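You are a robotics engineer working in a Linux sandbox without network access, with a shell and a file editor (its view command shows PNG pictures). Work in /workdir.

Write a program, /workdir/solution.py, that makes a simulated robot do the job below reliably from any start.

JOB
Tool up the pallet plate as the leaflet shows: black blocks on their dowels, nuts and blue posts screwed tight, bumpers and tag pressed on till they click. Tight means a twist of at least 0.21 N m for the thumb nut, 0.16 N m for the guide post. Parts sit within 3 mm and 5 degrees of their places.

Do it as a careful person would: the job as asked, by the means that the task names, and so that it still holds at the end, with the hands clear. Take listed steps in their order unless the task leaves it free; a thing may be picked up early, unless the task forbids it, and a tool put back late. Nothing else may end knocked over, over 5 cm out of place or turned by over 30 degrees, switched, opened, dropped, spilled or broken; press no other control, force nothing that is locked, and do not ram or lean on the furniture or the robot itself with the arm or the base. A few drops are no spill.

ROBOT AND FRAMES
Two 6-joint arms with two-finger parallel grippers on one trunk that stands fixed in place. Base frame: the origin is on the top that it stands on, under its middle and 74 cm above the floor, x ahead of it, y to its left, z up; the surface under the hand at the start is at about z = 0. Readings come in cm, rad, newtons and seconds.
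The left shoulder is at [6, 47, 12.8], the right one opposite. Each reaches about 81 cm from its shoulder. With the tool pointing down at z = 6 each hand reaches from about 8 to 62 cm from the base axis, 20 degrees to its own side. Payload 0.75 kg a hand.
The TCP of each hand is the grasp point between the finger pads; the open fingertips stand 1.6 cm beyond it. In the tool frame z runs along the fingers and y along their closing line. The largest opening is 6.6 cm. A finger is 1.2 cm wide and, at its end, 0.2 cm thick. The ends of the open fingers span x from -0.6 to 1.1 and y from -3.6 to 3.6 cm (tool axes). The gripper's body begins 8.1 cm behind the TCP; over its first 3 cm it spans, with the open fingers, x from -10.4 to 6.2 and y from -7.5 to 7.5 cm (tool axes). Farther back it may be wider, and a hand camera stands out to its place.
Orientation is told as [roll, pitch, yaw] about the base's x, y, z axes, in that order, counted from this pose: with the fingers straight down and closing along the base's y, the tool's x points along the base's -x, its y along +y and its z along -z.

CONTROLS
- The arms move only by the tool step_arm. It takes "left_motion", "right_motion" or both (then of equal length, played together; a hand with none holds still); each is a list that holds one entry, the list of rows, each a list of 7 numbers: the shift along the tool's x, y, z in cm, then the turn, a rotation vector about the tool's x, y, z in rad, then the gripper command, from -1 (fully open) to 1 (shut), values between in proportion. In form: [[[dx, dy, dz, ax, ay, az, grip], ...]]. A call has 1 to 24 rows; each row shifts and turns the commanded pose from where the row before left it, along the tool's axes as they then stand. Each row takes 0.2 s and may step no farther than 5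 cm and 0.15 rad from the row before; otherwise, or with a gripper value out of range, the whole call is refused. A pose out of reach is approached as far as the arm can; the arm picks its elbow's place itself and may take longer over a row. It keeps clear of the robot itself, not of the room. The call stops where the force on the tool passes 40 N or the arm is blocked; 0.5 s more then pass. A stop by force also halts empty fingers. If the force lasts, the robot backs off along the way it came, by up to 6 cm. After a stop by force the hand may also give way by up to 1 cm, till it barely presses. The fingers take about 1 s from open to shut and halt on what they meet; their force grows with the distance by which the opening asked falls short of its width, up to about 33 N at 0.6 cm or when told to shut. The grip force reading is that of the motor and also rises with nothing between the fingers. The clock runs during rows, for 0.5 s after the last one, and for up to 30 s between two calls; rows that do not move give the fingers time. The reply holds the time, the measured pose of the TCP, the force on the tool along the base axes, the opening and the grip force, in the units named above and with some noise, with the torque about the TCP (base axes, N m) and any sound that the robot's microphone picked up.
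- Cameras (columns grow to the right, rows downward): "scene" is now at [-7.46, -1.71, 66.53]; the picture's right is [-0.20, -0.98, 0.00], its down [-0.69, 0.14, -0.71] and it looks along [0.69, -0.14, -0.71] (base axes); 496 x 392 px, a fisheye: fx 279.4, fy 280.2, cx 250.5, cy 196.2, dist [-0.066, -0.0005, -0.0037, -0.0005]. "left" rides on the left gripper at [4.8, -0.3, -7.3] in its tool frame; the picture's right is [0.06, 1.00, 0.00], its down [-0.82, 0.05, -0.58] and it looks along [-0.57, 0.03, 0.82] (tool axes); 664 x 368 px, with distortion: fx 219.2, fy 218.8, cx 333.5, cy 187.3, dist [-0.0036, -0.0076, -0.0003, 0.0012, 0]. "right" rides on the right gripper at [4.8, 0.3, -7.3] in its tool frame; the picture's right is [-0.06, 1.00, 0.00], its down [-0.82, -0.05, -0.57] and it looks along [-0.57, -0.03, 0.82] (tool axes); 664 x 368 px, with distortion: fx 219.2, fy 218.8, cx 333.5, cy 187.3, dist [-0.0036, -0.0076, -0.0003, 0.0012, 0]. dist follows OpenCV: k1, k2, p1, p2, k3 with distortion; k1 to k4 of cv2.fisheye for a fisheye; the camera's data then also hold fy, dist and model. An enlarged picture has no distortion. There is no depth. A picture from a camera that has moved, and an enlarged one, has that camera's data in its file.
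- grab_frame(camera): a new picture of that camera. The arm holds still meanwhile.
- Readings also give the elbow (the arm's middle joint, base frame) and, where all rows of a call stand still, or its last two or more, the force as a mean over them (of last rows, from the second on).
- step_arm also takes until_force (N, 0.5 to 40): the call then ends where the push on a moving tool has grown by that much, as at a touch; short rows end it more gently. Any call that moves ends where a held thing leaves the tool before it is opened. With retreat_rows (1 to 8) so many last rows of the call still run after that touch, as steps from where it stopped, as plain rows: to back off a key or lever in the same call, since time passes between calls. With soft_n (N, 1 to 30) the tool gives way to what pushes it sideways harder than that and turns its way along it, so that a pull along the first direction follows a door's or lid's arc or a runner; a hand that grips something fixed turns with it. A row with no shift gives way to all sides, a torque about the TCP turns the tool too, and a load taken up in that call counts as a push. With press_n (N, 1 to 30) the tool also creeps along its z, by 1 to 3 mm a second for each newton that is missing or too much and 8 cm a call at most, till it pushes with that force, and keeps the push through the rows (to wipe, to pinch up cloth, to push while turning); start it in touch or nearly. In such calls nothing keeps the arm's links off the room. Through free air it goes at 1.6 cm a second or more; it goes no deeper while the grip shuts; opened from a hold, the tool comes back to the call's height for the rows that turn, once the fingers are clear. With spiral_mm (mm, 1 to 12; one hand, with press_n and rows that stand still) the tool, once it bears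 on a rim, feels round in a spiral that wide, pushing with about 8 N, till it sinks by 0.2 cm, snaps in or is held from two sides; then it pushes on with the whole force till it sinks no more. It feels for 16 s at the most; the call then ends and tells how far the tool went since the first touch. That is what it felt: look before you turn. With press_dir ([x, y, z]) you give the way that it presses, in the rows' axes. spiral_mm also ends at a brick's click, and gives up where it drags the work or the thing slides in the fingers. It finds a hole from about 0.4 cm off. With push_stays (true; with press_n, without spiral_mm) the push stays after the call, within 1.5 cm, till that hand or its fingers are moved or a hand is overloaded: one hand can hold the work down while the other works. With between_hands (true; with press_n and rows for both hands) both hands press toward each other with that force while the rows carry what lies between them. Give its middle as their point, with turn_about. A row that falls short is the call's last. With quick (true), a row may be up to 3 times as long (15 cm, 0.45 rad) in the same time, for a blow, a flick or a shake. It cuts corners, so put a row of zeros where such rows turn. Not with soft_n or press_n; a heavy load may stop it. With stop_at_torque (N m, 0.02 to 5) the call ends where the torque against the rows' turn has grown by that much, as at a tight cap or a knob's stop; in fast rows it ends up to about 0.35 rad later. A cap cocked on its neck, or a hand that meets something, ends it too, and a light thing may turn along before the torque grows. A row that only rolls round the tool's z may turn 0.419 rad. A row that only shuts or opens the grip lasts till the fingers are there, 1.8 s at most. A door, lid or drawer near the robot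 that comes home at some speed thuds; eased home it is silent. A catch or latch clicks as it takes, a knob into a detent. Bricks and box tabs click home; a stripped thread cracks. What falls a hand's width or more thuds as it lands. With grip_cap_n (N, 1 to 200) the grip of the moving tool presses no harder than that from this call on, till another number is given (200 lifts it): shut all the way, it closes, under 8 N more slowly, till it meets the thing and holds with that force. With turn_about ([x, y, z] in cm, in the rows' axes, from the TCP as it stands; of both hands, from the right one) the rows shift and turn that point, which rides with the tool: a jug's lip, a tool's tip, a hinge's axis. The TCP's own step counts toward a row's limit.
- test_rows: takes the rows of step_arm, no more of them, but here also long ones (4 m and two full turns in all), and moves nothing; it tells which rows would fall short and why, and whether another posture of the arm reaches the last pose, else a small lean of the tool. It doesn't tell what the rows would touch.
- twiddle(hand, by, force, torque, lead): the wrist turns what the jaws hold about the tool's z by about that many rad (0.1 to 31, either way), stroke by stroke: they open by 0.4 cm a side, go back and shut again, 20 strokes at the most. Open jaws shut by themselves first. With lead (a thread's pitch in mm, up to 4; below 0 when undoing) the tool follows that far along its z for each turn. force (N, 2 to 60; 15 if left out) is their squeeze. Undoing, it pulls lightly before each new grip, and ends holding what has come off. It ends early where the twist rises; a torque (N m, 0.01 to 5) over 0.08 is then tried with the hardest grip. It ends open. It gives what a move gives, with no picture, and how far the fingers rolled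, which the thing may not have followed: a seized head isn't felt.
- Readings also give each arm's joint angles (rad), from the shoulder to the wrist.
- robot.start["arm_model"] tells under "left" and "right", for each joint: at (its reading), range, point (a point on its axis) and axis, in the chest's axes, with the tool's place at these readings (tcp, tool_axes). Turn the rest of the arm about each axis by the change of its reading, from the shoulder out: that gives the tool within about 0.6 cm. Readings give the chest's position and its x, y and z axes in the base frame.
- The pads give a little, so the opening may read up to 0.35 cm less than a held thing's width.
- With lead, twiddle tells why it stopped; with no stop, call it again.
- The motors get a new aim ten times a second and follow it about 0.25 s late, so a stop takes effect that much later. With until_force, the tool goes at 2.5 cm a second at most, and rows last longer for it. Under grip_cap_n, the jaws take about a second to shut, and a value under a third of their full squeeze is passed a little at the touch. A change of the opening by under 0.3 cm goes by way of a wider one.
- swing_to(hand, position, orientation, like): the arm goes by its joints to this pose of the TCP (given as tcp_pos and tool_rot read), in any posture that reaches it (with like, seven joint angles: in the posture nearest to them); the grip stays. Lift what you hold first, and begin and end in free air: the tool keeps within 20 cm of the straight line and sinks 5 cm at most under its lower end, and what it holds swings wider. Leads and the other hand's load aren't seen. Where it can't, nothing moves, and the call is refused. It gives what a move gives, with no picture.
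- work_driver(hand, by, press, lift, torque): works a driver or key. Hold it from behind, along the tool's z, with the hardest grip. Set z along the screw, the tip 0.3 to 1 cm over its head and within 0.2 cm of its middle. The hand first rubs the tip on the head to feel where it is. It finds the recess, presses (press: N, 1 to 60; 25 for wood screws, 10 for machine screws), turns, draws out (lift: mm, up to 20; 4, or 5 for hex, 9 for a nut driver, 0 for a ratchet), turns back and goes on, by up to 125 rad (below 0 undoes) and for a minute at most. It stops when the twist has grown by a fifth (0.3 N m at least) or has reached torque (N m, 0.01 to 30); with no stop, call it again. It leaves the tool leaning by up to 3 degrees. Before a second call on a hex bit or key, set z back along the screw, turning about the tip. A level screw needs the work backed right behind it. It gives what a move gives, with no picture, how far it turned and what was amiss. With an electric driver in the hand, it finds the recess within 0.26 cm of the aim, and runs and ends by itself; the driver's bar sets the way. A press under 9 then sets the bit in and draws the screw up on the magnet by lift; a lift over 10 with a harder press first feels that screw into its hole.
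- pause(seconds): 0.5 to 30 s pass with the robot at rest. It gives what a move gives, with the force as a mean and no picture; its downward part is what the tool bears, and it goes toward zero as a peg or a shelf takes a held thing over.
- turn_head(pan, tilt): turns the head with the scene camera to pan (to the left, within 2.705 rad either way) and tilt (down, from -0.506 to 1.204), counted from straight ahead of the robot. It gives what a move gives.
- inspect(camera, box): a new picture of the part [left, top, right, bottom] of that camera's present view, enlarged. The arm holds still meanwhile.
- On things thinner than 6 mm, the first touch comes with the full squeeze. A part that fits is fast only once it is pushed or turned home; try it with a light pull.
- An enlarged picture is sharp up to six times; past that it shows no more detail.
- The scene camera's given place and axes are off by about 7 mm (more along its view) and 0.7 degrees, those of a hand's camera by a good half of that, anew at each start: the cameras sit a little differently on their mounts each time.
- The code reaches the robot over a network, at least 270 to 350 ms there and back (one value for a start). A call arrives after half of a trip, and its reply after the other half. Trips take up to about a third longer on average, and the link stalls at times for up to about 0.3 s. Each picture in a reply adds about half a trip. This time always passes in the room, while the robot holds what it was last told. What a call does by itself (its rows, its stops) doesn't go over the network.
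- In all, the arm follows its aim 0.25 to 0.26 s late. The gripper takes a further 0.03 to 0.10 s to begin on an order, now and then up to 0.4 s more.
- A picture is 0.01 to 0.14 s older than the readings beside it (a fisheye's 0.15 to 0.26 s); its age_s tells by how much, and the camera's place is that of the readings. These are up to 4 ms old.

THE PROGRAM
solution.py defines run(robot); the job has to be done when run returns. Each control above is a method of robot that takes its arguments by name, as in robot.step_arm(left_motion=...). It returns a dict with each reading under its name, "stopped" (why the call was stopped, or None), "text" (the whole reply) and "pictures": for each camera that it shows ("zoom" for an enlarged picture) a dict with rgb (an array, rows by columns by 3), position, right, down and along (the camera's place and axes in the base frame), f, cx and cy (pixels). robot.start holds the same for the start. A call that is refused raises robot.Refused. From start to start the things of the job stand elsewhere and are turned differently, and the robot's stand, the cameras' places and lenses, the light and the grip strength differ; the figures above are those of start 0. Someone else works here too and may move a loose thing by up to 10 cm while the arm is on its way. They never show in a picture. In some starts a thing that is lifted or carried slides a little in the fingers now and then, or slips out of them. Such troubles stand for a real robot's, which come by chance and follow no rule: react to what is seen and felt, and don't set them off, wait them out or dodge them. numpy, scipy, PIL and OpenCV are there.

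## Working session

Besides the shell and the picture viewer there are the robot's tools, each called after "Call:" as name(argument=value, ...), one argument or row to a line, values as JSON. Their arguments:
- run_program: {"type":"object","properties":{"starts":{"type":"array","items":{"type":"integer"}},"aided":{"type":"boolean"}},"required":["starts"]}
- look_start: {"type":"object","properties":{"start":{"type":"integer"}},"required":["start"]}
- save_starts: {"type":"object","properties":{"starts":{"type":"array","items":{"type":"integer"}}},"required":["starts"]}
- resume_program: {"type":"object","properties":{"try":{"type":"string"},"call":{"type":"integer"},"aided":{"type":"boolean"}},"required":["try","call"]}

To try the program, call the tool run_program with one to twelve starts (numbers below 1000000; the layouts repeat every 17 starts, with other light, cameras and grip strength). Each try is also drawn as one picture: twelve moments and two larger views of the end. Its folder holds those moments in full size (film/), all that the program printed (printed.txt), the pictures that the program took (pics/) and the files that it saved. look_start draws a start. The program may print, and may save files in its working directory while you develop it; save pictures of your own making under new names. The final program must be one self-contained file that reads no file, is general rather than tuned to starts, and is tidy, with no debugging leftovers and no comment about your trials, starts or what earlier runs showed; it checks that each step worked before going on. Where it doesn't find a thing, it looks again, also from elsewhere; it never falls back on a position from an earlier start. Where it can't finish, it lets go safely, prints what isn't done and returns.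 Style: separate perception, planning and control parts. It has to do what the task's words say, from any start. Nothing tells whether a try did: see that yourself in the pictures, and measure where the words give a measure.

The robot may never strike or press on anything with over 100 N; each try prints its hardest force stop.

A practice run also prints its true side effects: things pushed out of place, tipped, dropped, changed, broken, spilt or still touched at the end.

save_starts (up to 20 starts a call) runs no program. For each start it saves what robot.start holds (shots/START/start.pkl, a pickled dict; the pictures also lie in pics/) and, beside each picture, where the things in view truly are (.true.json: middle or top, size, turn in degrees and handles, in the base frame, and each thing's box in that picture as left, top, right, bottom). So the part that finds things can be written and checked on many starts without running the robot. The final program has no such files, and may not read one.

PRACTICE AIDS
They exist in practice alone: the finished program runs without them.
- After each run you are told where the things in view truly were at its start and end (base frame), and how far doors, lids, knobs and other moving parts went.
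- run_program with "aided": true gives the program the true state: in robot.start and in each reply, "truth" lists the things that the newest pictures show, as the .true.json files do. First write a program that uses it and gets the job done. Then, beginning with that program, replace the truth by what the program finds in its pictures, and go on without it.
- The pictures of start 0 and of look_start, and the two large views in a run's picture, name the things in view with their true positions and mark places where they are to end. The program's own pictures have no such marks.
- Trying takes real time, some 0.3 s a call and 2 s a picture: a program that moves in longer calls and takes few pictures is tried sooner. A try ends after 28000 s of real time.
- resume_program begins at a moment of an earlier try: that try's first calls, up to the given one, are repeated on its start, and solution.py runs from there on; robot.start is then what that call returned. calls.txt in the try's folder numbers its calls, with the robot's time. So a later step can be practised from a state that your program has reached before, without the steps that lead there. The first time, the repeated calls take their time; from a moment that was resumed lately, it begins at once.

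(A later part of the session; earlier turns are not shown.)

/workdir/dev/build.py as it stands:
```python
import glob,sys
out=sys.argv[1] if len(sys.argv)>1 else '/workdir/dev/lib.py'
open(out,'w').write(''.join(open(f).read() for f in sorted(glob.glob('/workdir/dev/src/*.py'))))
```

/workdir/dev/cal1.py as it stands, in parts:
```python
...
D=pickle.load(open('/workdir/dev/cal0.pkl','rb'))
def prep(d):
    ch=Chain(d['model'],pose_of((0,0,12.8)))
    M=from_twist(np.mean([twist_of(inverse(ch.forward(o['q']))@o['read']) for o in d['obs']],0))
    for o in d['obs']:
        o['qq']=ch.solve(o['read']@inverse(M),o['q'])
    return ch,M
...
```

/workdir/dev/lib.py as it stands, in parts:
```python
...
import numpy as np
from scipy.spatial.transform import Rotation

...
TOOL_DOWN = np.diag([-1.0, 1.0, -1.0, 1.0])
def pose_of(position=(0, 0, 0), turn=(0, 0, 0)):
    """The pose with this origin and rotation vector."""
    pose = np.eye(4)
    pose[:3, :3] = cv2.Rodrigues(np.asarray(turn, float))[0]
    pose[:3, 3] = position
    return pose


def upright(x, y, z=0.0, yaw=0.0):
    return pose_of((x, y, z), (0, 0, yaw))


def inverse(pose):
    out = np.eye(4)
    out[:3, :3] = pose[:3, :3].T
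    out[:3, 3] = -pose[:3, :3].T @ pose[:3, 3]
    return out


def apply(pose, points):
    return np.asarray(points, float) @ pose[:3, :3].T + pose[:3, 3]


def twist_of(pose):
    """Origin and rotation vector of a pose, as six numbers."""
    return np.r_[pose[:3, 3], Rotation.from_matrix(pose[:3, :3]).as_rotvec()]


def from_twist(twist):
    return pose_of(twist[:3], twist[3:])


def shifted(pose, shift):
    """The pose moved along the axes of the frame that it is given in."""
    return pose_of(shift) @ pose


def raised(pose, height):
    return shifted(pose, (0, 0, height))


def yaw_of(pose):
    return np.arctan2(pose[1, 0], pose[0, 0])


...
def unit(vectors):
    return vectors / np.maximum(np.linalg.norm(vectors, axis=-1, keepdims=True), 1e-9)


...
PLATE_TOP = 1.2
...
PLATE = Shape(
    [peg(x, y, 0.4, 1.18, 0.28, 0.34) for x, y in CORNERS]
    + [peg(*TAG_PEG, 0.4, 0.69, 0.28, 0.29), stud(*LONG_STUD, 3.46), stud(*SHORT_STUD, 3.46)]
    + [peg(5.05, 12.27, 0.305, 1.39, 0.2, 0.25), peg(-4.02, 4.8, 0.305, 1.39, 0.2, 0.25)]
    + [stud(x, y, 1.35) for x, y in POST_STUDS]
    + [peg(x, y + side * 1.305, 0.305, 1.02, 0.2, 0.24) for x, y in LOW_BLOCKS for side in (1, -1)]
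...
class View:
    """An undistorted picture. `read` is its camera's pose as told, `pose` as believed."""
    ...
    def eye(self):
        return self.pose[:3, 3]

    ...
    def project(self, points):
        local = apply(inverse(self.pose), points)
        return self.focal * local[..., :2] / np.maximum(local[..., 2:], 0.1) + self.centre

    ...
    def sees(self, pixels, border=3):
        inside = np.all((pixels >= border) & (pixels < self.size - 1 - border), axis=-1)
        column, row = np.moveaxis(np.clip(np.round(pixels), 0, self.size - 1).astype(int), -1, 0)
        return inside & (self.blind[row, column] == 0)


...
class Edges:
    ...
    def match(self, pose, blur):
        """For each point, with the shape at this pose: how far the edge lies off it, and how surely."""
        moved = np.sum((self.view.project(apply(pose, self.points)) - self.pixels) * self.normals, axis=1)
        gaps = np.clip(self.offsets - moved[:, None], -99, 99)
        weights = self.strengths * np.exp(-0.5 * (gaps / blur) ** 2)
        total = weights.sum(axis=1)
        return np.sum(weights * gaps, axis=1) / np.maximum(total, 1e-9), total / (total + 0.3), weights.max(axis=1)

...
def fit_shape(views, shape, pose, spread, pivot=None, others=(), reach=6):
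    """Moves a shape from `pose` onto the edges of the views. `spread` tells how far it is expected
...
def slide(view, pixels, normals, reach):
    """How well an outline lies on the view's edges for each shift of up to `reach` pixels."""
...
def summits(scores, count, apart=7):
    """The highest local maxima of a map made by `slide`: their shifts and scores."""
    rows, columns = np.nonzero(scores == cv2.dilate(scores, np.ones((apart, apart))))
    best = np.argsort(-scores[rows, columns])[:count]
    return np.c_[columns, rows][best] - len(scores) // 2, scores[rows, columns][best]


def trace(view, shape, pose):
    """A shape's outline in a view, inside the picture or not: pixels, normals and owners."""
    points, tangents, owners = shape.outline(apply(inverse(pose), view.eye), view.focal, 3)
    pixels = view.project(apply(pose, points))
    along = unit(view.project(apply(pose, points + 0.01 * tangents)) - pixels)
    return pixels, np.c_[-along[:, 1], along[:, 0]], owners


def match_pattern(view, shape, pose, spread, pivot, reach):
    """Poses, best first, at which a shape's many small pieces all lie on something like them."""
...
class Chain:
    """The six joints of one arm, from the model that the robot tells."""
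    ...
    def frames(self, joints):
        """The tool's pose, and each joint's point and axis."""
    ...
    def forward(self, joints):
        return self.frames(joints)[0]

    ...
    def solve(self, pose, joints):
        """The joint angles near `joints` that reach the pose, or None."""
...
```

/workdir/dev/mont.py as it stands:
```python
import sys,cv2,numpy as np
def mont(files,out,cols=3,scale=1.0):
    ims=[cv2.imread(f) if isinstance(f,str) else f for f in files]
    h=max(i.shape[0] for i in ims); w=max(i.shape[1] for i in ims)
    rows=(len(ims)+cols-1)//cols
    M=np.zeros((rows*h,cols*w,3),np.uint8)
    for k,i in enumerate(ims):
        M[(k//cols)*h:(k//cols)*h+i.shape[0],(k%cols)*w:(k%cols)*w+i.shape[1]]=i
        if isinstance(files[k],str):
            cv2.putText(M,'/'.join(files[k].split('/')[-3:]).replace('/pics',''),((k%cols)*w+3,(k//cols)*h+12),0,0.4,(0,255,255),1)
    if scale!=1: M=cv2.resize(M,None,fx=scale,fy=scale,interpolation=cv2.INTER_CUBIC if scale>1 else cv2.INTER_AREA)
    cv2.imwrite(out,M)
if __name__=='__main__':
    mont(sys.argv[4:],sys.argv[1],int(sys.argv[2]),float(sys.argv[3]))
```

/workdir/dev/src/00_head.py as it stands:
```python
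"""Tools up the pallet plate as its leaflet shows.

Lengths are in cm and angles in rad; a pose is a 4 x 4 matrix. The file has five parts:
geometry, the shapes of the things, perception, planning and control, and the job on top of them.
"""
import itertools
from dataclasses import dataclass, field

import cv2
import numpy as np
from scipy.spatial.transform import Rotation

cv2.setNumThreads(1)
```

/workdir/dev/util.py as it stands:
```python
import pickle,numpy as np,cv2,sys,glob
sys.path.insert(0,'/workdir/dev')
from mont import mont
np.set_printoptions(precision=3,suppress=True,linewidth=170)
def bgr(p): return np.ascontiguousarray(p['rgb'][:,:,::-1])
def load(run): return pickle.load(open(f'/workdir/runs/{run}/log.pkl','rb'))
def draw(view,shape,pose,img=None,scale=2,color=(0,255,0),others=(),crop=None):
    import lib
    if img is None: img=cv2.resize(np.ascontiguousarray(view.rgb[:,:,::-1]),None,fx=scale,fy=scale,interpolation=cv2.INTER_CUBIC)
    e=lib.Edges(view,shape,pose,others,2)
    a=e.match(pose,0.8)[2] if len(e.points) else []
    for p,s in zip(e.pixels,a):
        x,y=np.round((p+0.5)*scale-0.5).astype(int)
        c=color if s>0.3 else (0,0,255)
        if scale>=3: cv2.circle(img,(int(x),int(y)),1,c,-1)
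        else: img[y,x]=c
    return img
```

```bash
cd /workdir; cat >> dev/src/20_shapes.py <<'E'


class Fingers:
    """The two fingers at an opening, in the tool's frame."""

    FRONT, REAR, BACK = (0.9, 0.02, 1.6), (-0.13, 0.02, 1.6), (0.9, 0.19, 1.6)
    BACK_UP, REAR_UP = (1.45, 1.25, -1.0), (-0.86, 0.15, -1.0)
    WEDGE = [FRONT, REAR, BACK, (-0.13, 0.19, 1.6), (2.1, 2.4, -3.5), (-2.4, 0.4, -5.8), (-2.4, 2.6, -5.8),
             (2.0, 0.3, -5.8), (2.1, 2.6, -5.8)]
    KNUCKLE = [(x, y, z) for x, z in ((2.1, -3.6), (2.85, -4.6), (2.6, -5.8), (2.2, -7.1), (-2.2, -6.0))
               for y in (0.5, 2.7)]

    def __init__(self, opening):
        self.opening = opening

    def sides(self, points):
        return [(np.array(points) + (0, self.opening / 2, 0)) * (1, side, 1) for side in (1, -1)]

    def outline(self, eye, focal, pixels):
        """The edges of the tips that stand out against the background for the hand's camera."""
        points, tangents = [], []
        for line in ((self.FRONT, self.REAR), (self.BACK, self.BACK_UP), (self.REAR, self.REAR_UP)):
            for start, end in self.sides(line):
                points.append(start + np.linspace(0.08, 0.92, 25)[:, None] * (end - start))
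                tangents.append(np.tile(unit(end - start), (25, 1)))
        return np.vstack(points), np.vstack(tangents), np.zeros(150, int)

    def pieces(self):
        return self.sides(self.WEDGE) + self.sides(self.KNUCKLE)
E
python3 dev/build.py; cat > dev/t.py <<'E'
import sys; sys.path.insert(0,'/workdir/dev')
from util import *
from lib import *
from scipy.optimize import least_squares
MOUNT={('0','left'):[-.43,0,.08,-.2,.2,.3],('0','right'):[.04,.24,.31,-.1,-.2,-.1],('1','left'):[-.48,-.17,-.57,-.2,-.1,-.1],('1','right'):[.2,.26,.2,0,.3,.2],
('3','left'):[-.11,-.15,-.07,-.3,.3,.1],('3','right'):[-.17,-.38,-.48,0,.1,.1],('5','left'):[-.06,.02,.08,-.3,.3,.3],('5','right'):[.12,.03,.3,-.2,0,0]}
def mt(k): x=np.array(MOUNT[k],float); x[3:]=np.radians(x[3:]); return from_twist(x)
def toolof(rr,h): return pose_of(rr[h+'_tcp_pos'],Rotation.from_euler('xyz',rr[h+'_tool_rot']).as_rotvec())@TOOL_DOWN
I=np.eye(4)
def ffit(v,w,rot=1e-4):
    sh=Fingers(w); px,n,_=trace(v,sh,I); s,sc=summits(slide(v,px,n,int(v.focal*.1)),3); out=[]
    for d in s:
        P=pose_of(v.pose[:3,:3]@np.r_[d*10/v.focal,0])
        out.append(fit_shape([v],sh,P,np.array([.5,.5,.5,rot,rot,rot]),reach=v.focal/40))
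    return max(out,key=lambda f:f.score)
F=[]
for run in ('005_start0','005_start1','005_start3','005_start5'):
    L=load(run)
    for i,(t,r) in enumerate(L):
        if t in('left_tips','right_tips'):
            h=t[:-5]; v=View(r['pictures']['zoom']); rr=L[i-2][1]; w=rr[h+'_width']
            v.pose=inverse(toolof(rr,h))@v.read@mt((run[-1],h)); F.append((v,w))
for it in range(4):
    fs=[ffit(v,w) for v,w in F]
    # residual per line end
    R=np.zeros((3,2)); 
    for k in range(3):
        A=[];B=[]
        for f in fs:
            e=f.edges[0]; g,s,_=e.match(f.pose,2.0)
            sh=Fingers(6.6); pts=sh.outline(0,0,0)[0]
            for p,gg,ss,n in zip(e.points,g,s,e.normals):
                j=np.argmin(np.linalg.norm(pts-p,axis=1))
                if j//50==k and ss>.5:
                    A.append([1-(j%25)/24,(j%25)/24]); B.append(gg*np.sign(p[1]))
        R[k]=np.linalg.lstsq(np.array(A),np.array(B),rcond=None)[0]
    print(R.ravel(),np.mean([f.score for f in fs]))
    best=np.mean([f.score for f in fs])
    for nm,ax in (('BACK_UP',0),('REAR_UP',0),('REAR',0),('BACK',1)):
        for d in (.04,-.04,.015,-.015):
            while True:
                old=getattr(Fingers,nm); new=list(old); new[ax]+=d; setattr(Fingers,nm,tuple(new))
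                s=np.mean([fit_shape([v],Fingers(w),f.pose,np.array([.5,.5,.5,1e-4,1e-4,1e-4]),reach=5).score for (v,w),f in zip(F,fs)])
                if s>best+1e-4: best=s
                else: setattr(Fingers,nm,old); break
print({k:np.round(getattr(Fingers,k),3) for k in('FRONT','REAR','BACK','BACK_UP','REAR_UP')})
for f in fs: print(np.round(f.pose[:3,3],2),round(f.score,2))
T=[]
for s in range(17):
    d=pickle.load(open(f'/workdir/shots/{s}/start.pkl','rb'))
    for h in('left','right'):
        v=View(d['pictures'][h]); v.pose=inverse(toolof(d,h))@v.read; f=ffit(v,d[h+'_width'],.003); T.append(np.r_[f.pose[:3,3],f.score])
T=np.array(T); print(T.mean(0),np.median(T,0),T.std(0),T[:,3].min())
L=load('006_start1')
for i,(t,r) in enumerate(L):
    if t=='fing':
        v=View(r['pictures']['zoom']); v.pose=inverse(toolof(L[i-1][1],'left'))@v.read@mt(('1','left')); f=ffit(v,L[i-1][1]['left_width']); print(L[i-1][1]['left_width'],f.pose[:3,3],f.score)
E
python3 dev/t.py
```

```text
[ 0.154  0.443  0.66   0.68  -0.308 -1.539] 0.685112545880088
[-0.081  0.169 -0.993  2.846 -0.068 -0.09 ] 0.8160332884241805
[-0.193  0.074 -0.39   0.529  0.324 -0.061] 0.8529650166642756
[-0.227  0.037 -0.031 -0.063  0.464 -0.361] 0.8497037293793746
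{'FRONT': array([0.9 , 0.02, 1.6 ]), 'REAR': array([-0.09,  0.02,  1.6 ]), 'BACK': array([0.9  , 0.205, 1.6  ]), 'BACK_UP': array([ 1.445,  1.25 , -1.   ]), 'REAR_UP': array([-0.795,  0.15 , -1.   ])}
[-0.08 -0.03  0.04] 0.92
[-0.07  0.1   0.05] 0.95
[ 0.02 -0.13  0.12] 0.52
[-0.05  0.01  0.17] 0.95
[-0.09 -0.17 -0.09] 0.93
[-0.11  0.07  0.17] 0.89
[ 0.12 -0.06 -0.17] 0.81
[0.01 0.13 0.04] 0.82
[-0.004 -0.045 -0.103  0.886] [ 0.024  0.037 -0.124  0.958] [0.308 0.252 0.333 0.153] 0.5230040508020263
6.61 [ 0.023 -0.131  0.083] 0.9184954763202658
5.0 [ 0.031 -0.127  0.058] 0.9381741168249395
3.29 [ 0.015 -0.156  0.056] 0.8708106954948156
1.61 [ 0.019 -0.119  0.076] 0.8732688547752279
0.0 [-0.656 -0.031 -0.475] 0.5120990322476141
```

```bash
cd /workdir; sed -i 's/FRONT, REAR, BACK = .*/FRONT, REAR, BACK = (0.87, 0.02, 1.6), (-0.12, 0.02, 1.6), (0.87, 0.2, 1.6)/; s/BACK_UP, REAR_UP = .*/BACK_UP, REAR_UP = (1.415, 1.25, -1.0), (-0.825, 0.15, -1.0)/' dev/src/20_shapes.py; python3 dev/build.py; cat > dev/t.py <<'E'
from cal1 import *
def tp(pos,rot): return pose_of(pos,Rotation.from_euler('xyz',rot).as_rotvec())@TOOL_DOWN
for k,d in D.items():
    ch,M=prep(d); A=[];prev=None
    for o in d['obs']:
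        qc=ch.solve(tp(o['cmd'][:3],np.radians(o['cmd'][3:])),o['q']); qr=ch.solve(tp(o['pos'],o['rot']),o['q'])
        if prev is not None: A.append((qr-qc,qr-prev))
        prev=qr
    E=np.array([a[0] for a in A])*1000; S=np.array([a[1] for a in A])
    out=[]
    for j in range(6):
        p=E[S[:,j]>.03,j]; n=E[S[:,j]<-.03,j]
        out.append('%6.1f(%3.1f)%6.1f(%3.1f)'%(p.mean(),p.std(),n.mean(),n.std()))
    print(k[0][-1],k[1][0],' |'.join(out))
E
cd dev; python3 t.py 2>/dev/null
```

```text
0 l   -5.1(0.9)   5.4(1.7) |   6.2(1.2)  25.5(4.2) |   0.8(1.7)  19.9(1.9) |  -7.7(0.0)   4.6(4.7) |  -2.8(1.7)   1.6(2.8) |  -8.1(3.1)   9.4(2.8)
0 r   -3.5(0.7)   5.2(1.1) |   6.5(2.8)  25.4(4.9) |  -0.1(1.2)  21.4(4.4) |  -6.4(0.0)   3.4(1.6) |  -3.3(3.4)   1.0(3.0) |  -6.8(1.4)   9.9(3.0)
1 l   -4.8(1.0)   5.7(1.3) |   6.9(2.0)  26.3(5.0) |   0.4(3.2)  18.5(1.9) |  -7.7(0.0)   3.0(0.2) |  -2.1(2.3)   2.6(2.7) |  -8.1(3.9)   8.4(2.3)
1 r   -4.2(0.9)   4.9(1.6) |   6.8(0.8)  26.4(5.5) |   1.0(2.3)  17.4(2.4) |  -4.6(0.0)   6.2(0.6) |  -0.9(1.5)   1.8(2.6) |  -8.8(2.9)   8.0(2.9)
3 l   -4.5(0.9)   6.3(1.4) |   7.3(2.9)  25.7(4.8) |   0.3(1.7)  19.1(4.5) |  -7.2(0.0)   2.8(1.4) |  -1.8(4.3)   2.6(2.0) |  -5.4(1.0)   6.4(2.5)
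3 r   -4.4(1.3)   5.4(1.4) |   5.6(2.4)  25.3(4.7) |   1.3(2.0)  20.3(3.3) |  -3.4(0.0)   4.3(3.0) |  -3.3(3.3)   0.5(2.7) |  -7.1(2.3)   7.2(3.6)
5 l   -5.5(1.5)   3.9(2.4) |   6.9(1.9)  26.3(5.0) |  -0.8(1.8)  19.1(3.5) |  -4.2(0.0)   6.7(1.9) |  -2.9(4.1)   3.0(3.2) | -10.4(2.9)   8.1(3.2)
5 r   -3.8(1.7)   4.8(1.7) |   7.3(3.8)  26.4(5.1) |  -1.2(2.5)  18.2(3.2) |  -7.3(0.0)   2.5(0.0) |  -0.9(3.4)   3.6(3.2) |  -5.4(3.1)   6.5(3.2)
```

```bash
cd /workdir/dev/src
sed -i 's/^from scipy.spatial.transform import Rotation/from scipy.optimize import least_squares\nfrom scipy.spatial.transform import Rotation/' 00_head.py
cat > 52_calib.py <<'E'


class Calibration:
    """Where an arm's tool and camera truly are, given its joint readings.

    The unknowns are six joint offsets, the camera's seat on its mount, the shift of the arm's foot
    against the frame that the plate anchors, and the flex of shoulder and elbow under gravity."""

    SPREAD = np.r_[0.015, 0.008, 0.008, 0.045, 0.025, 0.045, [0.35] * 3, [0.006] * 3,
                   0.7, 0.7, 0.15, 0.002, 0.002, 0.002, 0.012, 0.012]

    def __init__(self, chain, mount):
        self.chain = chain
        self.told_mount = mount
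        self.values = np.zeros(len(self.SPREAD))
        self.sightings = []
        self.seat = None

    @property
    def mount(self):
        return self.told_mount @ from_twist(self.values[6:12])

    @property
    def foot(self):
        return from_twist(self.values[12:18])

    def offsets(self, joints):
        return self.values[:6] + np.r_[0, self.values[18:] * (self.chain.leverage(joints) - 1), 0, 0, 0]

    def tool(self, joints):
        return self.foot @ self.chain.forward(joints + self.offsets(joints))

    def joints(self, tool, near):
        """The readings at which the tool truly has this pose, or None."""
        true = self.chain.solve(inverse(self.foot) @ tool, near + self.values[:6])
        return None if true is None else true - self.offsets(true)

    def add_sighting(self, joints, camera, information):
        """The camera was seen to have this pose at these readings."""
        floor = np.diag([0.03] * 3 + [0.0015] * 3) ** 2
        covariance = 0.5 * np.linalg.inv(information + 1e-2 * np.eye(6)) + floor
        self.sightings.append((joints, camera, np.linalg.inv(np.linalg.cholesky(covariance))))

    def refit(self):
        """Fits the unknowns and returns each sighting's misfit in standard deviations."""
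        def misfits(values):
            self.values = values
            rows = [weight @ twist_of(inverse(self.tool(joints) @ self.mount) @ camera)
                    for joints, camera, weight in self.sightings]
            seat = [] if self.seat is None else (self.mount[:3, 3] - self.seat) / 0.05
            return np.r_[np.ravel(rows), seat, values / self.SPREAD]

        best = least_squares(misfits, self.values, x_scale=self.SPREAD, loss="soft_l1", f_scale=2, ftol=1e-4)
        return np.linalg.norm(misfits(best.x)[:6 * len(self.sightings)].reshape(-1, 6), axis=1)
E
cat >> 50_kin.py <<'E'

    def leverage(self, joints):
        """Gravity's pull on shoulder and elbow, 1 at a middling reach."""
        points = self.frames(joints)[1]
        elbow, wrist = (np.linalg.norm(points[k, :2] - points[1, :2]) for k in (2, 4))
        return np.array([(wrist + 0.6 * elbow) / 54, (wrist - elbow) / 30])
E
cat > 70_arm.py <<'E'


# ======================================================================================
# Control: one arm
# ======================================================================================

OPEN = 6.6


class Setback(Exception):
    """A step did not work out; it may be tried anew."""


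def read_tool(reply, hand):
    turn = Rotation.from_euler("xyz", reply[hand + "_tool_rot"]).as_rotvec()
    return pose_of(reply[hand + "_tcp_pos"], turn) @ TOOL_DOWN


def zoom_box(pixels, size, least):
    """The part of a picture that holds these pixels and is at least so wide."""
    low, high = pixels.min(axis=0), pixels.max(axis=0)
    half = np.minimum(np.maximum((high - low) / 2, least / 2 * size / size[0]), size / 2)
    middle = np.clip((low + high) / 2, half, size - half)
    return [int(round(value)) for value in (*(middle - half), *(middle + half))]


class Arm:
    """Moves a tool to true poses. A joint sags and sticks short of its aim, so each aim is set
    beyond the goal by the joint's friction band and against its sag, which is learnt on the way."""

    BAND = np.array([4.8, 9.5, 9.5, 5.0, 2.3, 8.0]) * 1e-3
    SAG = np.array([0.016, 0.010])

    def __init__(self, robot, hand):
        self.robot, self.hand = robot, hand
        start = robot.start
        chest = pose_of(start["chest position"])
        chest[:3, :3] = Rotation.from_matrix(np.transpose(start["chest axes"])).as_matrix()
        self.chain = Chain(start["arm_model"][hand], chest)
        self.lens = View(start["pictures"][hand])
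        self.calibration = Calibration(self.chain, inverse(read_tool(start, hand)) @ self.lens.read)
        self.aim = None
        self.bias = np.zeros(6)
        self.grip = -1.0
        self.reply = self.joints = None
        self.note(start)

    def note(self, reply):
        self.reply = reply
        told = np.array(reply[self.hand + "_joint angles"])[Chain.JOINTS]
        solved = self.chain.solve(read_tool(reply, self.hand), told)
        self.joints = told if solved is None else solved
        return reply

    @property
    def tool(self):
        return self.calibration.tool(self.joints)

    @property
    def opening(self):
        return self.reply[self.hand + "_width"]

    def sag(self, joints):
        return self.bias + np.r_[0, self.SAG * self.chain.leverage(joints), 0, 0, 0]

    def swing(self, joints):
        """Goes by the joints to these readings, which also tells the aim anew."""
        self.bias = np.zeros(6)
        aim = self.chain.forward(joints - self.sag(joints))
        turn = Rotation.from_matrix((aim @ TOOL_DOWN)[:3, :3]).as_euler("xyz")
        self.note(self.robot.swing_to(hand=self.hand, position=aim[:3, 3].tolist(), orientation=turn.tolist(),
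                                      like=np.insert(joints, 2, 0).tolist()))
        self.aim = aim

    def send(self, aims, **options):
        """Runs one row for each aim, in as many calls as it takes, till one is stopped."""
        rows = []
        for aim in aims:
            step = twist_of(inverse(self.aim) @ aim)
            pieces = int(max(np.linalg.norm(step[:3]) / 4.9, np.linalg.norm(step[3:]) / 0.148)) + 1
            for between in [self.aim @ from_twist(step * k / pieces) for k in range(1, pieces + 1)]:
                rows.append([*twist_of(inverse(self.aim) @ between).tolist(), self.grip])
                self.aim = between
        for first in range(0, len(rows), 24):
            reply = self.note(self.robot.step_arm(**{self.hand + "_motion": [rows[first:first + 24]]}, **options))
            if reply["stopped"]:
                self.aim = self.chain.forward(self.joints - self.sag(self.joints))
                break
        return self.reply

    def follow(self, path, rest=1, **options):
        """Moves the tool through these true poses, one to a row."""
        start = joints = self.joints
        heading = np.zeros(6)
        aims = []
        for pose in path:
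            goal = self.calibration.joints(pose, joints)
            if goal is None:
                raise Setback("a pose is out of reach")
            heading = np.where(np.abs(goal - joints) > 3e-4, np.sign(goal - joints), heading)
            joints = goal
            command = goal - self.sag(goal) + self.BAND * heading
            aims.append(self.chain.forward(command))
        reply = self.send(aims + aims[-1:] * rest, **options)
        self.last = (start, joints, heading)
        return reply

    def go(self, path):
        """Follows a path through free air and learns from where the joints come to rest."""
        reply = self.follow(path)
        if reply["stopped"]:
            raise Setback("the arm was stopped: " + reply["stopped"])
        start, goal, heading = self.last
        miss = self.joints - goal
        moved = np.abs(self.joints - start) > 1e-3
        self.bias += np.where(moved | (miss * heading < 0), np.clip(miss, -0.01, 0.01), 0) * (heading != 0)

    def line(self, goal, pace=1.5):
        """Poses from the tool's present one to the goal, at most so many cm to a row."""
        start = self.tool
        step = twist_of(inverse(start) @ goal)
        rows = int(max(np.linalg.norm(step[:3]) / pace, np.linalg.norm(step[3:]) / 0.12)) + 1
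        return [start @ from_twist(step * k / rows) for k in range(1, rows + 1)]

    def miss(self, goal, point=(0, 0, 1.6)):
        return apply(self.tool, point) - apply(goal, point)

    def set_opening(self, opening, **options):
        self.grip = float(np.clip(1 - 2 * opening / OPEN, -1, 1))
        return self.send([self.aim], **options)

    def look(self, box=None, points=None, least=100):
        """An enlarged picture of this part of the hand camera's view, or of these points."""
        if box is None:
            self.lens.pose = self.tool @ self.calibration.mount
            box = zoom_box(self.lens.project(points), self.lens.size, least)
        view = View(self.robot.inspect(camera=self.hand, box=box)["pictures"]["zoom"])
        joints = self.chain.solve(view.read @ inverse(self.calibration.told_mount), self.joints)
        self.joints = self.joints if joints is None else joints
        view.pose = self.tool @ self.calibration.mount
        for piece in Fingers(self.opening).pieces():
            outline = np.clip(view.project(apply(self.tool, piece)), -4000, 4000)
            cv2.fillConvexPoly(view.blind, cv2.convexHull(np.round(outline).astype(np.int32)), 1)
        view.blind = cv2.dilate(view.blind, np.ones((5, 5), np.uint8))
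        return view
E
cat > 80_job.py <<'E'


def find_plate(view, pose, spread, pivot, reach):
    fits = [fit_shape([view], PLATE, guess, spread, pivot, reach=4)
            for guess in match_pattern(view, PLATE, pose, spread, pivot, reach)]
    return max(fits, key=lambda fit: fit.score * fit.count ** 0.5, default=None)


def find_fingers(view, opening):
    """Where the hand's camera truly sits in the tool's frame, by the fingertips that it sees."""
    fingers = Fingers(opening)
    pixels, normals, _ = trace(view, fingers, np.eye(4))
    shifts, _ = summits(slide(view, pixels, normals, int(view.focal * 0.11)), 3)
    guesses = [pose_of(view.pose[:3, :3] @ np.r_[shift * 10 / view.focal, 0]) for shift in shifts]
    spread = np.r_[[0.5] * 3, [1e-3] * 3]
    fit = max((fit_shape([view], fingers, guess, spread, reach=view.focal / 40) for guess in guesses),
              key=lambda fit: fit.score)
    return view.eye - fit.pose[:3, 3], fit.score


def tool_at(x, y, z, yaw):
    return upright(x, y, z, yaw) @ TOOL_DOWN


def calibrate(arm, plate):
    side = np.sign(arm.chain.shoulder[1])
    calibration = arm.calibration
    stations = [(-3, 9, 17, 0), (-2, 13, 17, -90), (-2, 5, 11, 50), (-1, 4, 10, -50), (-9, 17, 17, -40)]
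    for number, (x, y, z, yaw) in enumerate(stations):
        goal = plate @ tool_at(x, side * y, z - PLATE_TOP, side * np.radians(yaw))
        arm.swing(calibration.joints(goal, arm.joints))
        if number == 0:
            view = arm.look([215, 85, 455, 215])
            view.pose, view.blind = calibration.mount, np.zeros_like(view.blind)
            calibration.seat, score = find_fingers(view, arm.opening)
            calibration.refit()
            print("fingers", calibration.seat, score)
        view = arm.look([60, 0, 604, 300])
        spread = np.r_[[0.9] * 3, [0.05] * 3] * (1, 0.4, 0.25, 0.2, 0.2)[number]
        fit = find_plate(view, plate, spread, view.pose, 60 if number == 0 else 25)
        calibration.add_sighting(arm.joints, plate @ inverse(fit.pose) @ view.pose, fit.information)
        print(arm.hand, round(fit.score, 2), twist_of(inverse(view.pose) @ fit.pose @ inverse(plate) @ view.pose), calibration.refit())
    print(calibration.values)
E
cd /workdir; cat > dev/harness.py <<'E'
# dev-only helpers appended for experiments
import pickle, time as _time
np.set_printoptions(precision=3, suppress=True, linewidth=200)
class Rec:
    """Logs every call."""
    def __init__(s, robot, verbose=True):
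        s._r=robot; s.start=robot.start; s.Refused=robot.Refused; s.n=0; s.verbose=verbose; s.truth={}; s.f=open('calls.pkl','wb')
        s._dump(('start',{},robot.start))
    def _dump(s,x):
        name,kw,r=x
        r=dict(r); r['pictures']={k:{a:(b if a!='rgb' else cv2.imencode('.png',b)[1]) for a,b in p.items()} for k,p in r.get('pictures',{}).items()}
        pickle.dump((name,kw,r),s.f); s.f.flush()
    def __getattr__(s,name):
        def call(**kw):
            r=getattr(s._r,name)(**kw); s.n+=1; s._dump((name,kw,r)); s.last=r
            known=('t:','left_','right_','chest','head','left joints','right joints','taken')
            extra=[l for l in r['text'].split('\n') if not l.startswith(known) and 'an f, cx' not in l]
            if s.verbose and (extra or r['stopped']): print('   [%d %s t=%s]'%(s.n,name,r.get('t')),r['stopped'] if not extra else '',' | '.join(extra))
            return r
        return call
E
cat > dev/mk.sh <<'E'
#!/bin/bash
# usage: mk.sh experiment.py -> solution.py = lib + harness + experiment
cd /workdir; python3 dev/build.py; cat dev/lib.py dev/harness.py "$1" > solution.py; python3 -m py_compile solution.py
E
chmod +x dev/mk.sh; cat > dev/e1.py <<'E'
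def scene_plate(robot):
    robot.turn_head(pan=0,tilt=1.0)
    v=View(robot.inspect(camera='scene',box=[140,86,360,306])['pictures']['zoom'])
    P0=upright(30,0,1.2)
    f=find_plate(v,P0,np.array([4,4,1.5,.01,.01,.15]),P0,75)
    c=v.eye+(f.pose[:3,3]-v.eye); 
    along=v.pose[:3,2]; c=f.pose[:3,3]+along*(1.2-f.pose[2,3])/along[2]
    print('plate',f.score,twist_of(f.pose),c)
    return upright(c[0],c[1],1.2,yaw_of(f.pose))
def park(arm):
    arm.swing(arm.calibration.joints(tool_at(30,np.sign(arm.chain.shoulder[1])*52,30,0),arm.joints))
def run(robot):
    robot=Rec(robot)
    arms={h:Arm(robot,h) for h in('left','right')}
    for a in arms.values(): park(a)
    plate=scene_plate(robot)
    rng=np.random.default_rng(0)
    for a in arms.values():
        calibrate(a,plate)
        side=np.sign(a.chain.shoulder[1])
        for x,y,yaw in ((-3,12,-60),(-5,2,0),(3,8,-100)):
            g=plate@tool_at(x,side*y,9,side*np.radians(yaw))
            a.go(a.line(g,3)); print('arrive',a.miss(g)*10)
            for k in range(3):
                a.go(a.line(g)); print('  fix',a.miss(g)*10,(a.joints-a.last[1])*1000,a.last[2])
            for k in range(3):
                g=shifted(g,np.r_[rng.normal(0,.1,2),0]); a.go(a.line(g)); print('  step',a.miss(g)*10,(a.joints-a.last[1])*1000,a.last[2])
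            for k in range(2):
                v=a.look([60,0,604,300]); f=fit_shape([v],PLATE,plate,np.r_[[.2]*3,[.007]*3],v.pose,reach=4)
                p=apply(g,[0,0,6]); print('  seen',round(f.score,2),(apply(f.pose@inverse(plate),p)-p)*10)
                if k==0:
                    g=raised(g,-2.5); a.go(a.line(g,.5)); print('  down',a.miss(g)*10,(a.joints-a.last[1])*1000,a.last[2])
            robot.pause(seconds=3); a.note(robot.last); print('  wait',a.miss(g)*10)
            a.go(a.line(raised(g,5)))
        park(a)
E
dev/mk.sh dev/e1.py
```

```text
(no output)
```

Call:
run_program(
  starts=[1],
)

```text
start 1: the program ran to its end; ended at 165 s after 100 calls; force stops 0; side effects: none; picture: runs/007_start1/film.png
truly, at the start (base frame, cm): long nest bar middle [19.2, 24.6, 1.1], turned -65.0 degrees; locating pin middle [36.1, 23.2, 2.2], turned -65.0 degrees; low stop block middle [11.9, -18.5, 1.8], turned -125.0 degrees; short nest bar middle [29.4, 37.5, 1.1], turned 148.0 degrees; low stop block middle [29.3, -33.2, 1.8], turned 109.0 degrees; tall rest block middle [20.0, -40.9, 4.8], turned -156.0 degrees; thumb nut middle [11.6, 7.5, 0.8], turned 0.0 degrees; thumb nut middle [51.6, 39.1, 0.8], turned 62.0 degrees; guide post middle [37.5, -25.4, 7.7], turned -90.0 degrees; guide post middle [37.5, -32.6, 7.7], turned -90.0 degrees; corner bumper middle [17.3, -27.5, 1.0], turned -74.0 degrees; corner bumper middle [43.9, -21.0, 1.0], turned 145.0 degrees; corner bumper middle [7.4, -25.5, 1.0], turned -155.0 degrees; corner bumper middle [46.0, -36.6, 1.0], turned 24.0 degrees; data tag middle [19.2, 38.0, 0.6], turned -39.0 degrees; leaflet middle [58.6, 1.4, 13.3], turned -93.0 degrees
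truly, at the end (base frame, cm): long nest bar middle [19.2, 24.6, 1.1], turned -65.0 degrees; locating pin middle [36.1, 23.2, 2.2], turned -65.0 degrees; low stop block middle [11.9, -18.5, 1.8], turned -125.0 degrees; short nest bar middle [29.4, 37.5, 1.1], turned 148.0 degrees; low stop block middle [29.3, -33.2, 1.8], turned 109.0 degrees; tall rest block middle [20.0, -40.9, 4.8], turned -156.0 degrees; thumb nut middle [11.6, 7.5, 0.8], turned 0.0 degrees; thumb nut middle [51.6, 39.1, 0.8], turned 62.0 degrees; guide post middle [37.5, -25.4, 7.7], turned -90.0 degrees; guide post middle [37.5, -32.6, 7.7], turned -90.0 degrees; corner bumper middle [17.3, -27.5, 1.0], turned -74.0 degrees; corner bumper middle [43.9, -21.0, 1.0], turned 145.0 degrees; corner bumper middle [7.4, -25.5, 1.0], turned -155.0 degrees; corner bumper middle [46.0, -36.6, 1.0], turned 24.0 degrees; data tag middle [19.2, 38.0, 0.6], turned -39.0 degrees; stock box middle [66.0, 47.6, 9.0], turned -87.0 degrees
7  1.466 -0.712]
  fix [-2.144 -0.367 -0.813] [ -2.689   0.33    2.516  13.415   2.91  -12.216] [-1. -1.  1.  1.  1. -1.]
  fix [ 2.144 -0.198  1.154] [-2.833 -0.1   -3.946 -3.836  1.449  4.073] [ 1. -1. -1. -1. -1.  1.]
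  fix [-2.002  0.195 -0.819] [ 2.796 -0.503  3.665  3.347 -1.314 -1.719] [ 1.  0.  1.  1. -1. -1.]
  step [ 0.793 -0.35   1.924] [-1.201 -2.182 -3.658 -1.796  5.258  5.235] [-1.  1. -1. -1.  1.  1.]
  step [-0.126  1.304  0.622] [ 1.157 -0.972 -0.79   1.523 -3.539 -1.739] [ 1.  1. -1.  1. -1. -1.]
  step [ 0.345 -2.616 -2.31 ] [-1.019  3.011  3.897 -6.09   3.157  8.769] [ 1.  1.  1. -1.  1.  1.]
  seen 0.63 [-0.362 -0.129  0.588]
  down [-0.661  1.643  0.483] [ -0.488  -1.9     1.129   8.261  -6.104 -10.057] [ 0.  1.  1.  1. -1. -1.]
  seen 0.61 [-0.527 -0.201  0.55 ]
  wait [-1.388  1.187 -0.44 ]
arrive [-1.43   0.133  3.353]
  fix [ 1.815 -1.647 -2.334] [  0.492   2.634   3.664 -12.142  -1.603   2.976] [ 1.  1.  1. -1. -1.  1.]
  fix [-1.12   1.405  0.555] [ 0.578  1.664 -4.581  6.169  1.656 -2.049] [-1. -1. -1.  1.  1. -1.]
  fix [ 0.621 -1.205 -3.673] [ 0.267  2.033  9.19  -5.587 -8.354  8.266] [-1. -1.  1. -1. -1.  1.]
  step [-0.511  1.315  4.248] [ -1.232  -1.077 -12.613   7.523  11.618 -12.519] [-1. -1. -1.  1.  1. -1.]
  step [ 2.36  -1.302 -2.127] [ -0.621   2.939   2.425 -11.3    -2.518   3.639] [ 1. -1.  1. -1. -1.  1.]
  step [-1.61   1.738  0.871] [ 2.004  0.853 -4.322  5.634  0.931 -3.572] [ 1. -1. -1.  1.  1. -1.]
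  seen 0.82 [ 0.457 -0.14  -0.003]
  down [-0.498 -0.525  2.845] [ 2.264 -6.566  1.218 -4.095  3.45   2.029] [ 0.  1.  1. -1. -1.  1.]
  seen 0.8 [ 0.164 -0.076  0.193]
  wait [-0.396 -1.158  2.042]
arrive [ 3.216 -0.261 -1.295]
  fix [-0.766  0.08  -0.579] [-1.849 -0.52   2.852  7.414 -1.998 -1.345] [ 1. -1.  1.  1. -1. -1.]
  fix [1.092 0.07  2.302] [-0.894 -1.012 -6.224 -2.041  5.28   0.228] [ 1.  1. -1. -1.  1.  1.]
  fix [-1.447  0.074 -0.965] [ 0.221 -1.192  5.282  5.363 -3.27   3.199] [ 1.  1.  1.  1. -1.  0.]
  step [ 0.984 -0.017  1.562] [ 2.046 -1.513 -2.861 -8.508  1.563 -0.477] [ 1. -1. -1. -1.  1. -1.]
  step [-2.108  0.962  0.717] [ 1.715 -0.666 -1.327  7.005  3.847  9.561] [-1.  1.  1.  1. -1.  1.]
  step [ 1.476 -0.378  0.299] [  1.997  -2.634   3.333 -11.338  -6.407  -1.997] [-1.  1. -1. -1. -1. -1.]
  seen 0.78 [-0.527 -0.353 -0.161]
  down [-2.443  1.293 -0.328] [ 1.477  2.329 -2.662  9.95   4.565  3.237] [ 0.  1.  1.  1. -1.  1.]
  seen 0.76 [-0.592 -0.557  0.135]
  wait [-2.665  0.547 -1.243]
```

```bash
cd /workdir; cat runs/007*/printed.txt | cut -c1-220
```

```text
plate 0.6516545725449455 [28.577  0.367  3.129  0.005 -0.001 -0.002] [29.812  0.366  1.2  ]
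fingers [ 4.731 -1.065 -6.934] 0.48331857511187354
left 0.73 [-0.271 -0.586  1.255 -0.025 -0.016  0.074] [0.192]
left 0.72 [-0.503  0.367  0.194  0.004  0.002  0.001] [1.899 1.748]
left 0.71 [-0.134  0.336  0.12   0.007  0.003  0.   ] [1.349 1.851 1.627]
left 0.73 [-0.08   0.027 -0.049  0.001  0.003  0.002] [1.66  1.431 1.781 1.183]
left 0.71 [ 0.01   0.016  0.07  -0.002  0.001 -0.   ] [1.992 1.401 1.636 1.339 1.383]
[-0.002 -0.014 -0.012  0.035  0.007  0.058 -0.569 -0.507  0.028 -0.001  0.003 -0.004  0.319  0.709  0.174  0.     0.001 -0.     0.01  -0.   ]
arrive [-0.048 -1.654  0.358]
  fix [-0.079  1.91  -1.13 ] [-0.345  1.608  1.608 -3.715  5.092  5.622] [-1. -1.  1. -1.  1.  1.]
  fix [-0.071 -2.867  0.815] [ 0.215  1.102 -4.555  7.006 -4.802 -2.361] [ 1. -1. -1.  1. -1. -1.]
  fix [ 0.169  2.835 -1.354] [-0.401 -0.29   5.244 -6.941  3.194  6.771] [ 0. -1.  1. -1.  1.  1.]
  step [-1.165 -3.215  2.131] [ 1.939 -0.485 -6.894  9.036  0.105 -9.488] [ 1.  1. -1.  1. -1. -1.]
  step [ 1.468  2.997 -1.476] [ -1.261   1.327   3.337 -11.217   3.273   9.429] [-1.  1.  1. -1.  0.  1.]
  step [ 0.309 -1.338 -0.734] [-1.142  3.227 -2.151  4.328 -3.571 -4.765] [ 1. -1. -1.  1. -1. -1.]
  seen 0.82 [ 0.315 -0.659  0.025]
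  down [0.103 2.072 0.566] [-1.56  -5.125  5.581 -2.532  0.812 -0.247] [ 1.  1.  1. -1. -1.  1.]
  seen 0.77 [ 0.926 -0.715  0.409]
  wait [-0.51   2.796 -0.455]
arrive [3.283 1.028 3.31 ]
  fix [-1.491  0.52  -1.006] [-0.959 -0.7    4.579  7.843 -1.037  4.407] [ 1.  1.  1.  1. -1.  1.]
  fix [ 1.013  1.076 -1.183] [-0.646 -1.385  6.301 -4.887 -5.027 -7.037] [ 1.  1. -1. -1.  1. -1.]
  fix [-0.56  -1.395  2.082] [  0.745   2.822 -11.937   3.211   9.725   1.945] [ 1.  1. -1.  1.  1.  1.]
  step [-0.243 -0.093 -1.966] [ 1.067  2.736  2.023 -1.249 -3.167 -6.208] [-1. -1.  1. -1. -1. -1.]
  step [-0.774  0.354 -2.048] [ 0.769  0.118  6.707  0.97  -5.867 11.961] [ 1.  1. -1.  1.  1.  1.]
  step [1.337 0.072 0.828] [-0.123 -1.095 -1.066 -5.709 -0.463 -3.569] [ 1. -1. -1. -1.  1. -1.]
  seen 0.71 [ 0.294  0.799 -0.162]
  down [-0.965  0.685  2.221] [ -0.331 -10.38    9.944   3.859  -5.889   8.149] [ 0.  1.  1.  1. -1.  1.]
  seen 0.75 [ 0.608  0.934 -0.211]
  wait [-1.553  1.382  1.31 ]
arrive [-1.35  -1.768 -0.909]
  fix [-0.262 -1.13  -1.143] [ 1.834  4.271 -3.181 -0.124 -0.324  5.11 ] [-1. -1.  1. -1. -1.  1.]
  fix [-1.205  0.319  0.149] [ 1.827 -0.698  0.539 -0.211  3.744  5.051] [-1. -1.  1.  0.  1. -1.]
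  fix [ 2.373 -1.913  3.721] [ -2.626  -0.227 -12.489   1.7     3.108 -11.168] [-1.  1. -1.  0. -1. -1.]
  step [-0.796  1.315 -3.486] [ 1.254  0.504 11.118 -3.165 -7.98   6.722] [ 1. -1.  1. -1. -1.  1.]
  step [-1.149 -1.145  1.028] [-0.782  0.47  -4.362  9.343  4.165 -7.864] [ 1. -1. -1.  1.  1. -1.]
  step [1.627 0.964 0.201] [ 0.168  0.26  -1.152 -9.407  1.077  8.734] [ 1. -1.  1. -1. -1.  1.]
  seen 0.69 [-0.161 -0.137  0.116]
  down [-1.014  0.016  0.818] [  0.082  -9.086  12.25    3.908 -12.081  -2.278] [ 0.  1.  1.  1. -1. -1.]
  seen 0.67 [-0.049 -0.43   0.471]
  wait [-1.98   0.106 -0.276]
fingers [ 4.47   0.497 -7.389] 0.8723240902420081
right 0.71 [-0.916  0.316 -0.212  0.048 -0.004 -0.019] [0.271]
right 0.74 [-0.053 -0.177 -0.045 -0.007 -0.002  0.   ] [1.058 0.979]
right 0.79 [ 0.087  0.045 -0.035  0.001 -0.002 -0.001] [0.834 0.99  0.494]
right 0.67 [ 0.02  -0.034 -0.022 -0.    -0.     0.001] [0.891 0.805 0.654 0.584]
right 0.74 [-0.003  0.034  0.016 -0.001  0.001  0.001] [1.009 0.889 0.663 0.751 0.954]
[ 0.008  0.002  0.001 -0.04  -0.03   0.023  0.256  0.344  0.071  0.     0.002  0.004 -0.448  0.676 -0.049  0.    -0.     0.     0.003 -0.001]
arrive [ 0.267  1.466 -0.712]
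  fix [-2.144 -0.367 -0.813] [ -2.689   0.33    2.516  13.415   2.91  -12.216] [-1. -1.  1.  1.  1. -1.]
  fix [ 2.144 -0.198  1.154] [-2.833 -0.1   -3.946 -3.836  1.449  4.073] [ 1. -1. -1. -1. -1.  1.]
  fix [-2.002  0.195 -0.819] [ 2.796 -0.503  3.665  3.347 -1.314 -1.719] [ 1.  0.  1.  1. -1. -1.]
  step [ 0.793 -0.35   1.924] [-1.201 -2.182 -3.658 -1.796  5.258  5.235] [-1.  1. -1. -1.  1.  1.]
  step [-0.126  1.304  0.622] [ 1.157 -0.972 -0.79   1.523 -3.539 -1.739] [ 1.  1. -1.  1. -1. -1.]
  step [ 0.345 -2.616 -2.31 ] [-1.019  3.011  3.897 -6.09   3.157  8.769] [ 1.  1.  1. -1.  1.  1.]
  seen 0.63 [-0.362 -0.129  0.588]
  down [-0.661  1.643  0.483] [ -0.488  -1.9     1.129   8.261  -6.104 -10.057] [ 0.  1.  1.  1. -1. -1.]
  seen 0.61 [-0.527 -0.201  0.55 ]
  wait [-1.388  1.187 -0.44 ]
arrive [-1.43   0.133  3.353]
  fix [ 1.815 -1.647 -2.334] [  0.492   2.634   3.664 -12.142  -1.603   2.976] [ 1.  1.  1. -1. -1.  1.]
  fix [-1.12   1.405  0.555] [ 0.578  1.664 -4.581  6.169  1.656 -2.049] [-1. -1. -1.  1.  1. -1.]
  fix [ 0.621 -1.205 -3.673] [ 0.267  2.033  9.19  -5.587 -8.354  8.266] [-1. -1.  1. -1. -1.  1.]
  step [-0.511  1.315  4.248] [ -1.232  -1.077 -12.613   7.523  11.618 -12.519] [-1. -1. -1.  1.  1. -1.]
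  step [ 2.36  -1.302 -2.127] [ -0.621   2.939   2.425 -11.3    -2.518   3.639] [ 1. -1.  1. -1. -1.  1.]
  step [-1.61   1.738  0.871] [ 2.004  0.853 -4.322  5.634  0.931 -3.572] [ 1. -1. -1.  1.  1. -1.]
  seen 0.82 [ 0.457 -0.14  -0.003]
  down [-0.498 -0.525  2.845] [ 2.264 -6.566  1.218 -4.095  3.45   2.029] [ 0.  1.  1. -1. -1.  1.]
  seen 0.8 [ 0.164 -0.076  0.193]
  wait [-0.396 -1.158  2.042]
arrive [ 3.216 -0.261 -1.295]
  fix [-0.766  0.08  -0.579] [-1.849 -0.52   2.852  7.414 -1.998 -1.345] [ 1. -1.  1.  1. -1. -1.]
  fix [1.092 0.07  2.302] [-0.894 -1.012 -6.224 -2.041  5.28   0.228] [ 1.  1. -1. -1.  1.  1.]
  fix [-1.447  0.074 -0.965] [ 0.221 -1.192  5.282  5.363 -3.27   3.199] [ 1.  1.  1.  1. -1.  0.]
  step [ 0.984 -0.017  1.562] [ 2.046 -1.513 -2.861 -8.508  1.563 -0.477] [ 1. -1. -1. -1.  1. -1.]
  step [-2.108  0.962  0.717] [ 1.715 -0.666 -1.327  7.005  3.847  9.561] [-1.  1.  1.  1. -1.  1.]
  step [ 1.476 -0.378  0.299] [  1.997  -2.634   3.333 -11.338  -6.407  -1.997] [-1.  1. -1. -1. -1. -1.]
  seen 0.78 [-0.527 -0.353 -0.161]
  down [-2.443  1.293 -0.328] [ 1.477  2.329 -2.662  9.95   4.565  3.237] [ 0.  1.  1.  1. -1.  1.]
  seen 0.76 [-0.592 -0.557  0.135]
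  wait [-2.665  0.547 -1.243]
```

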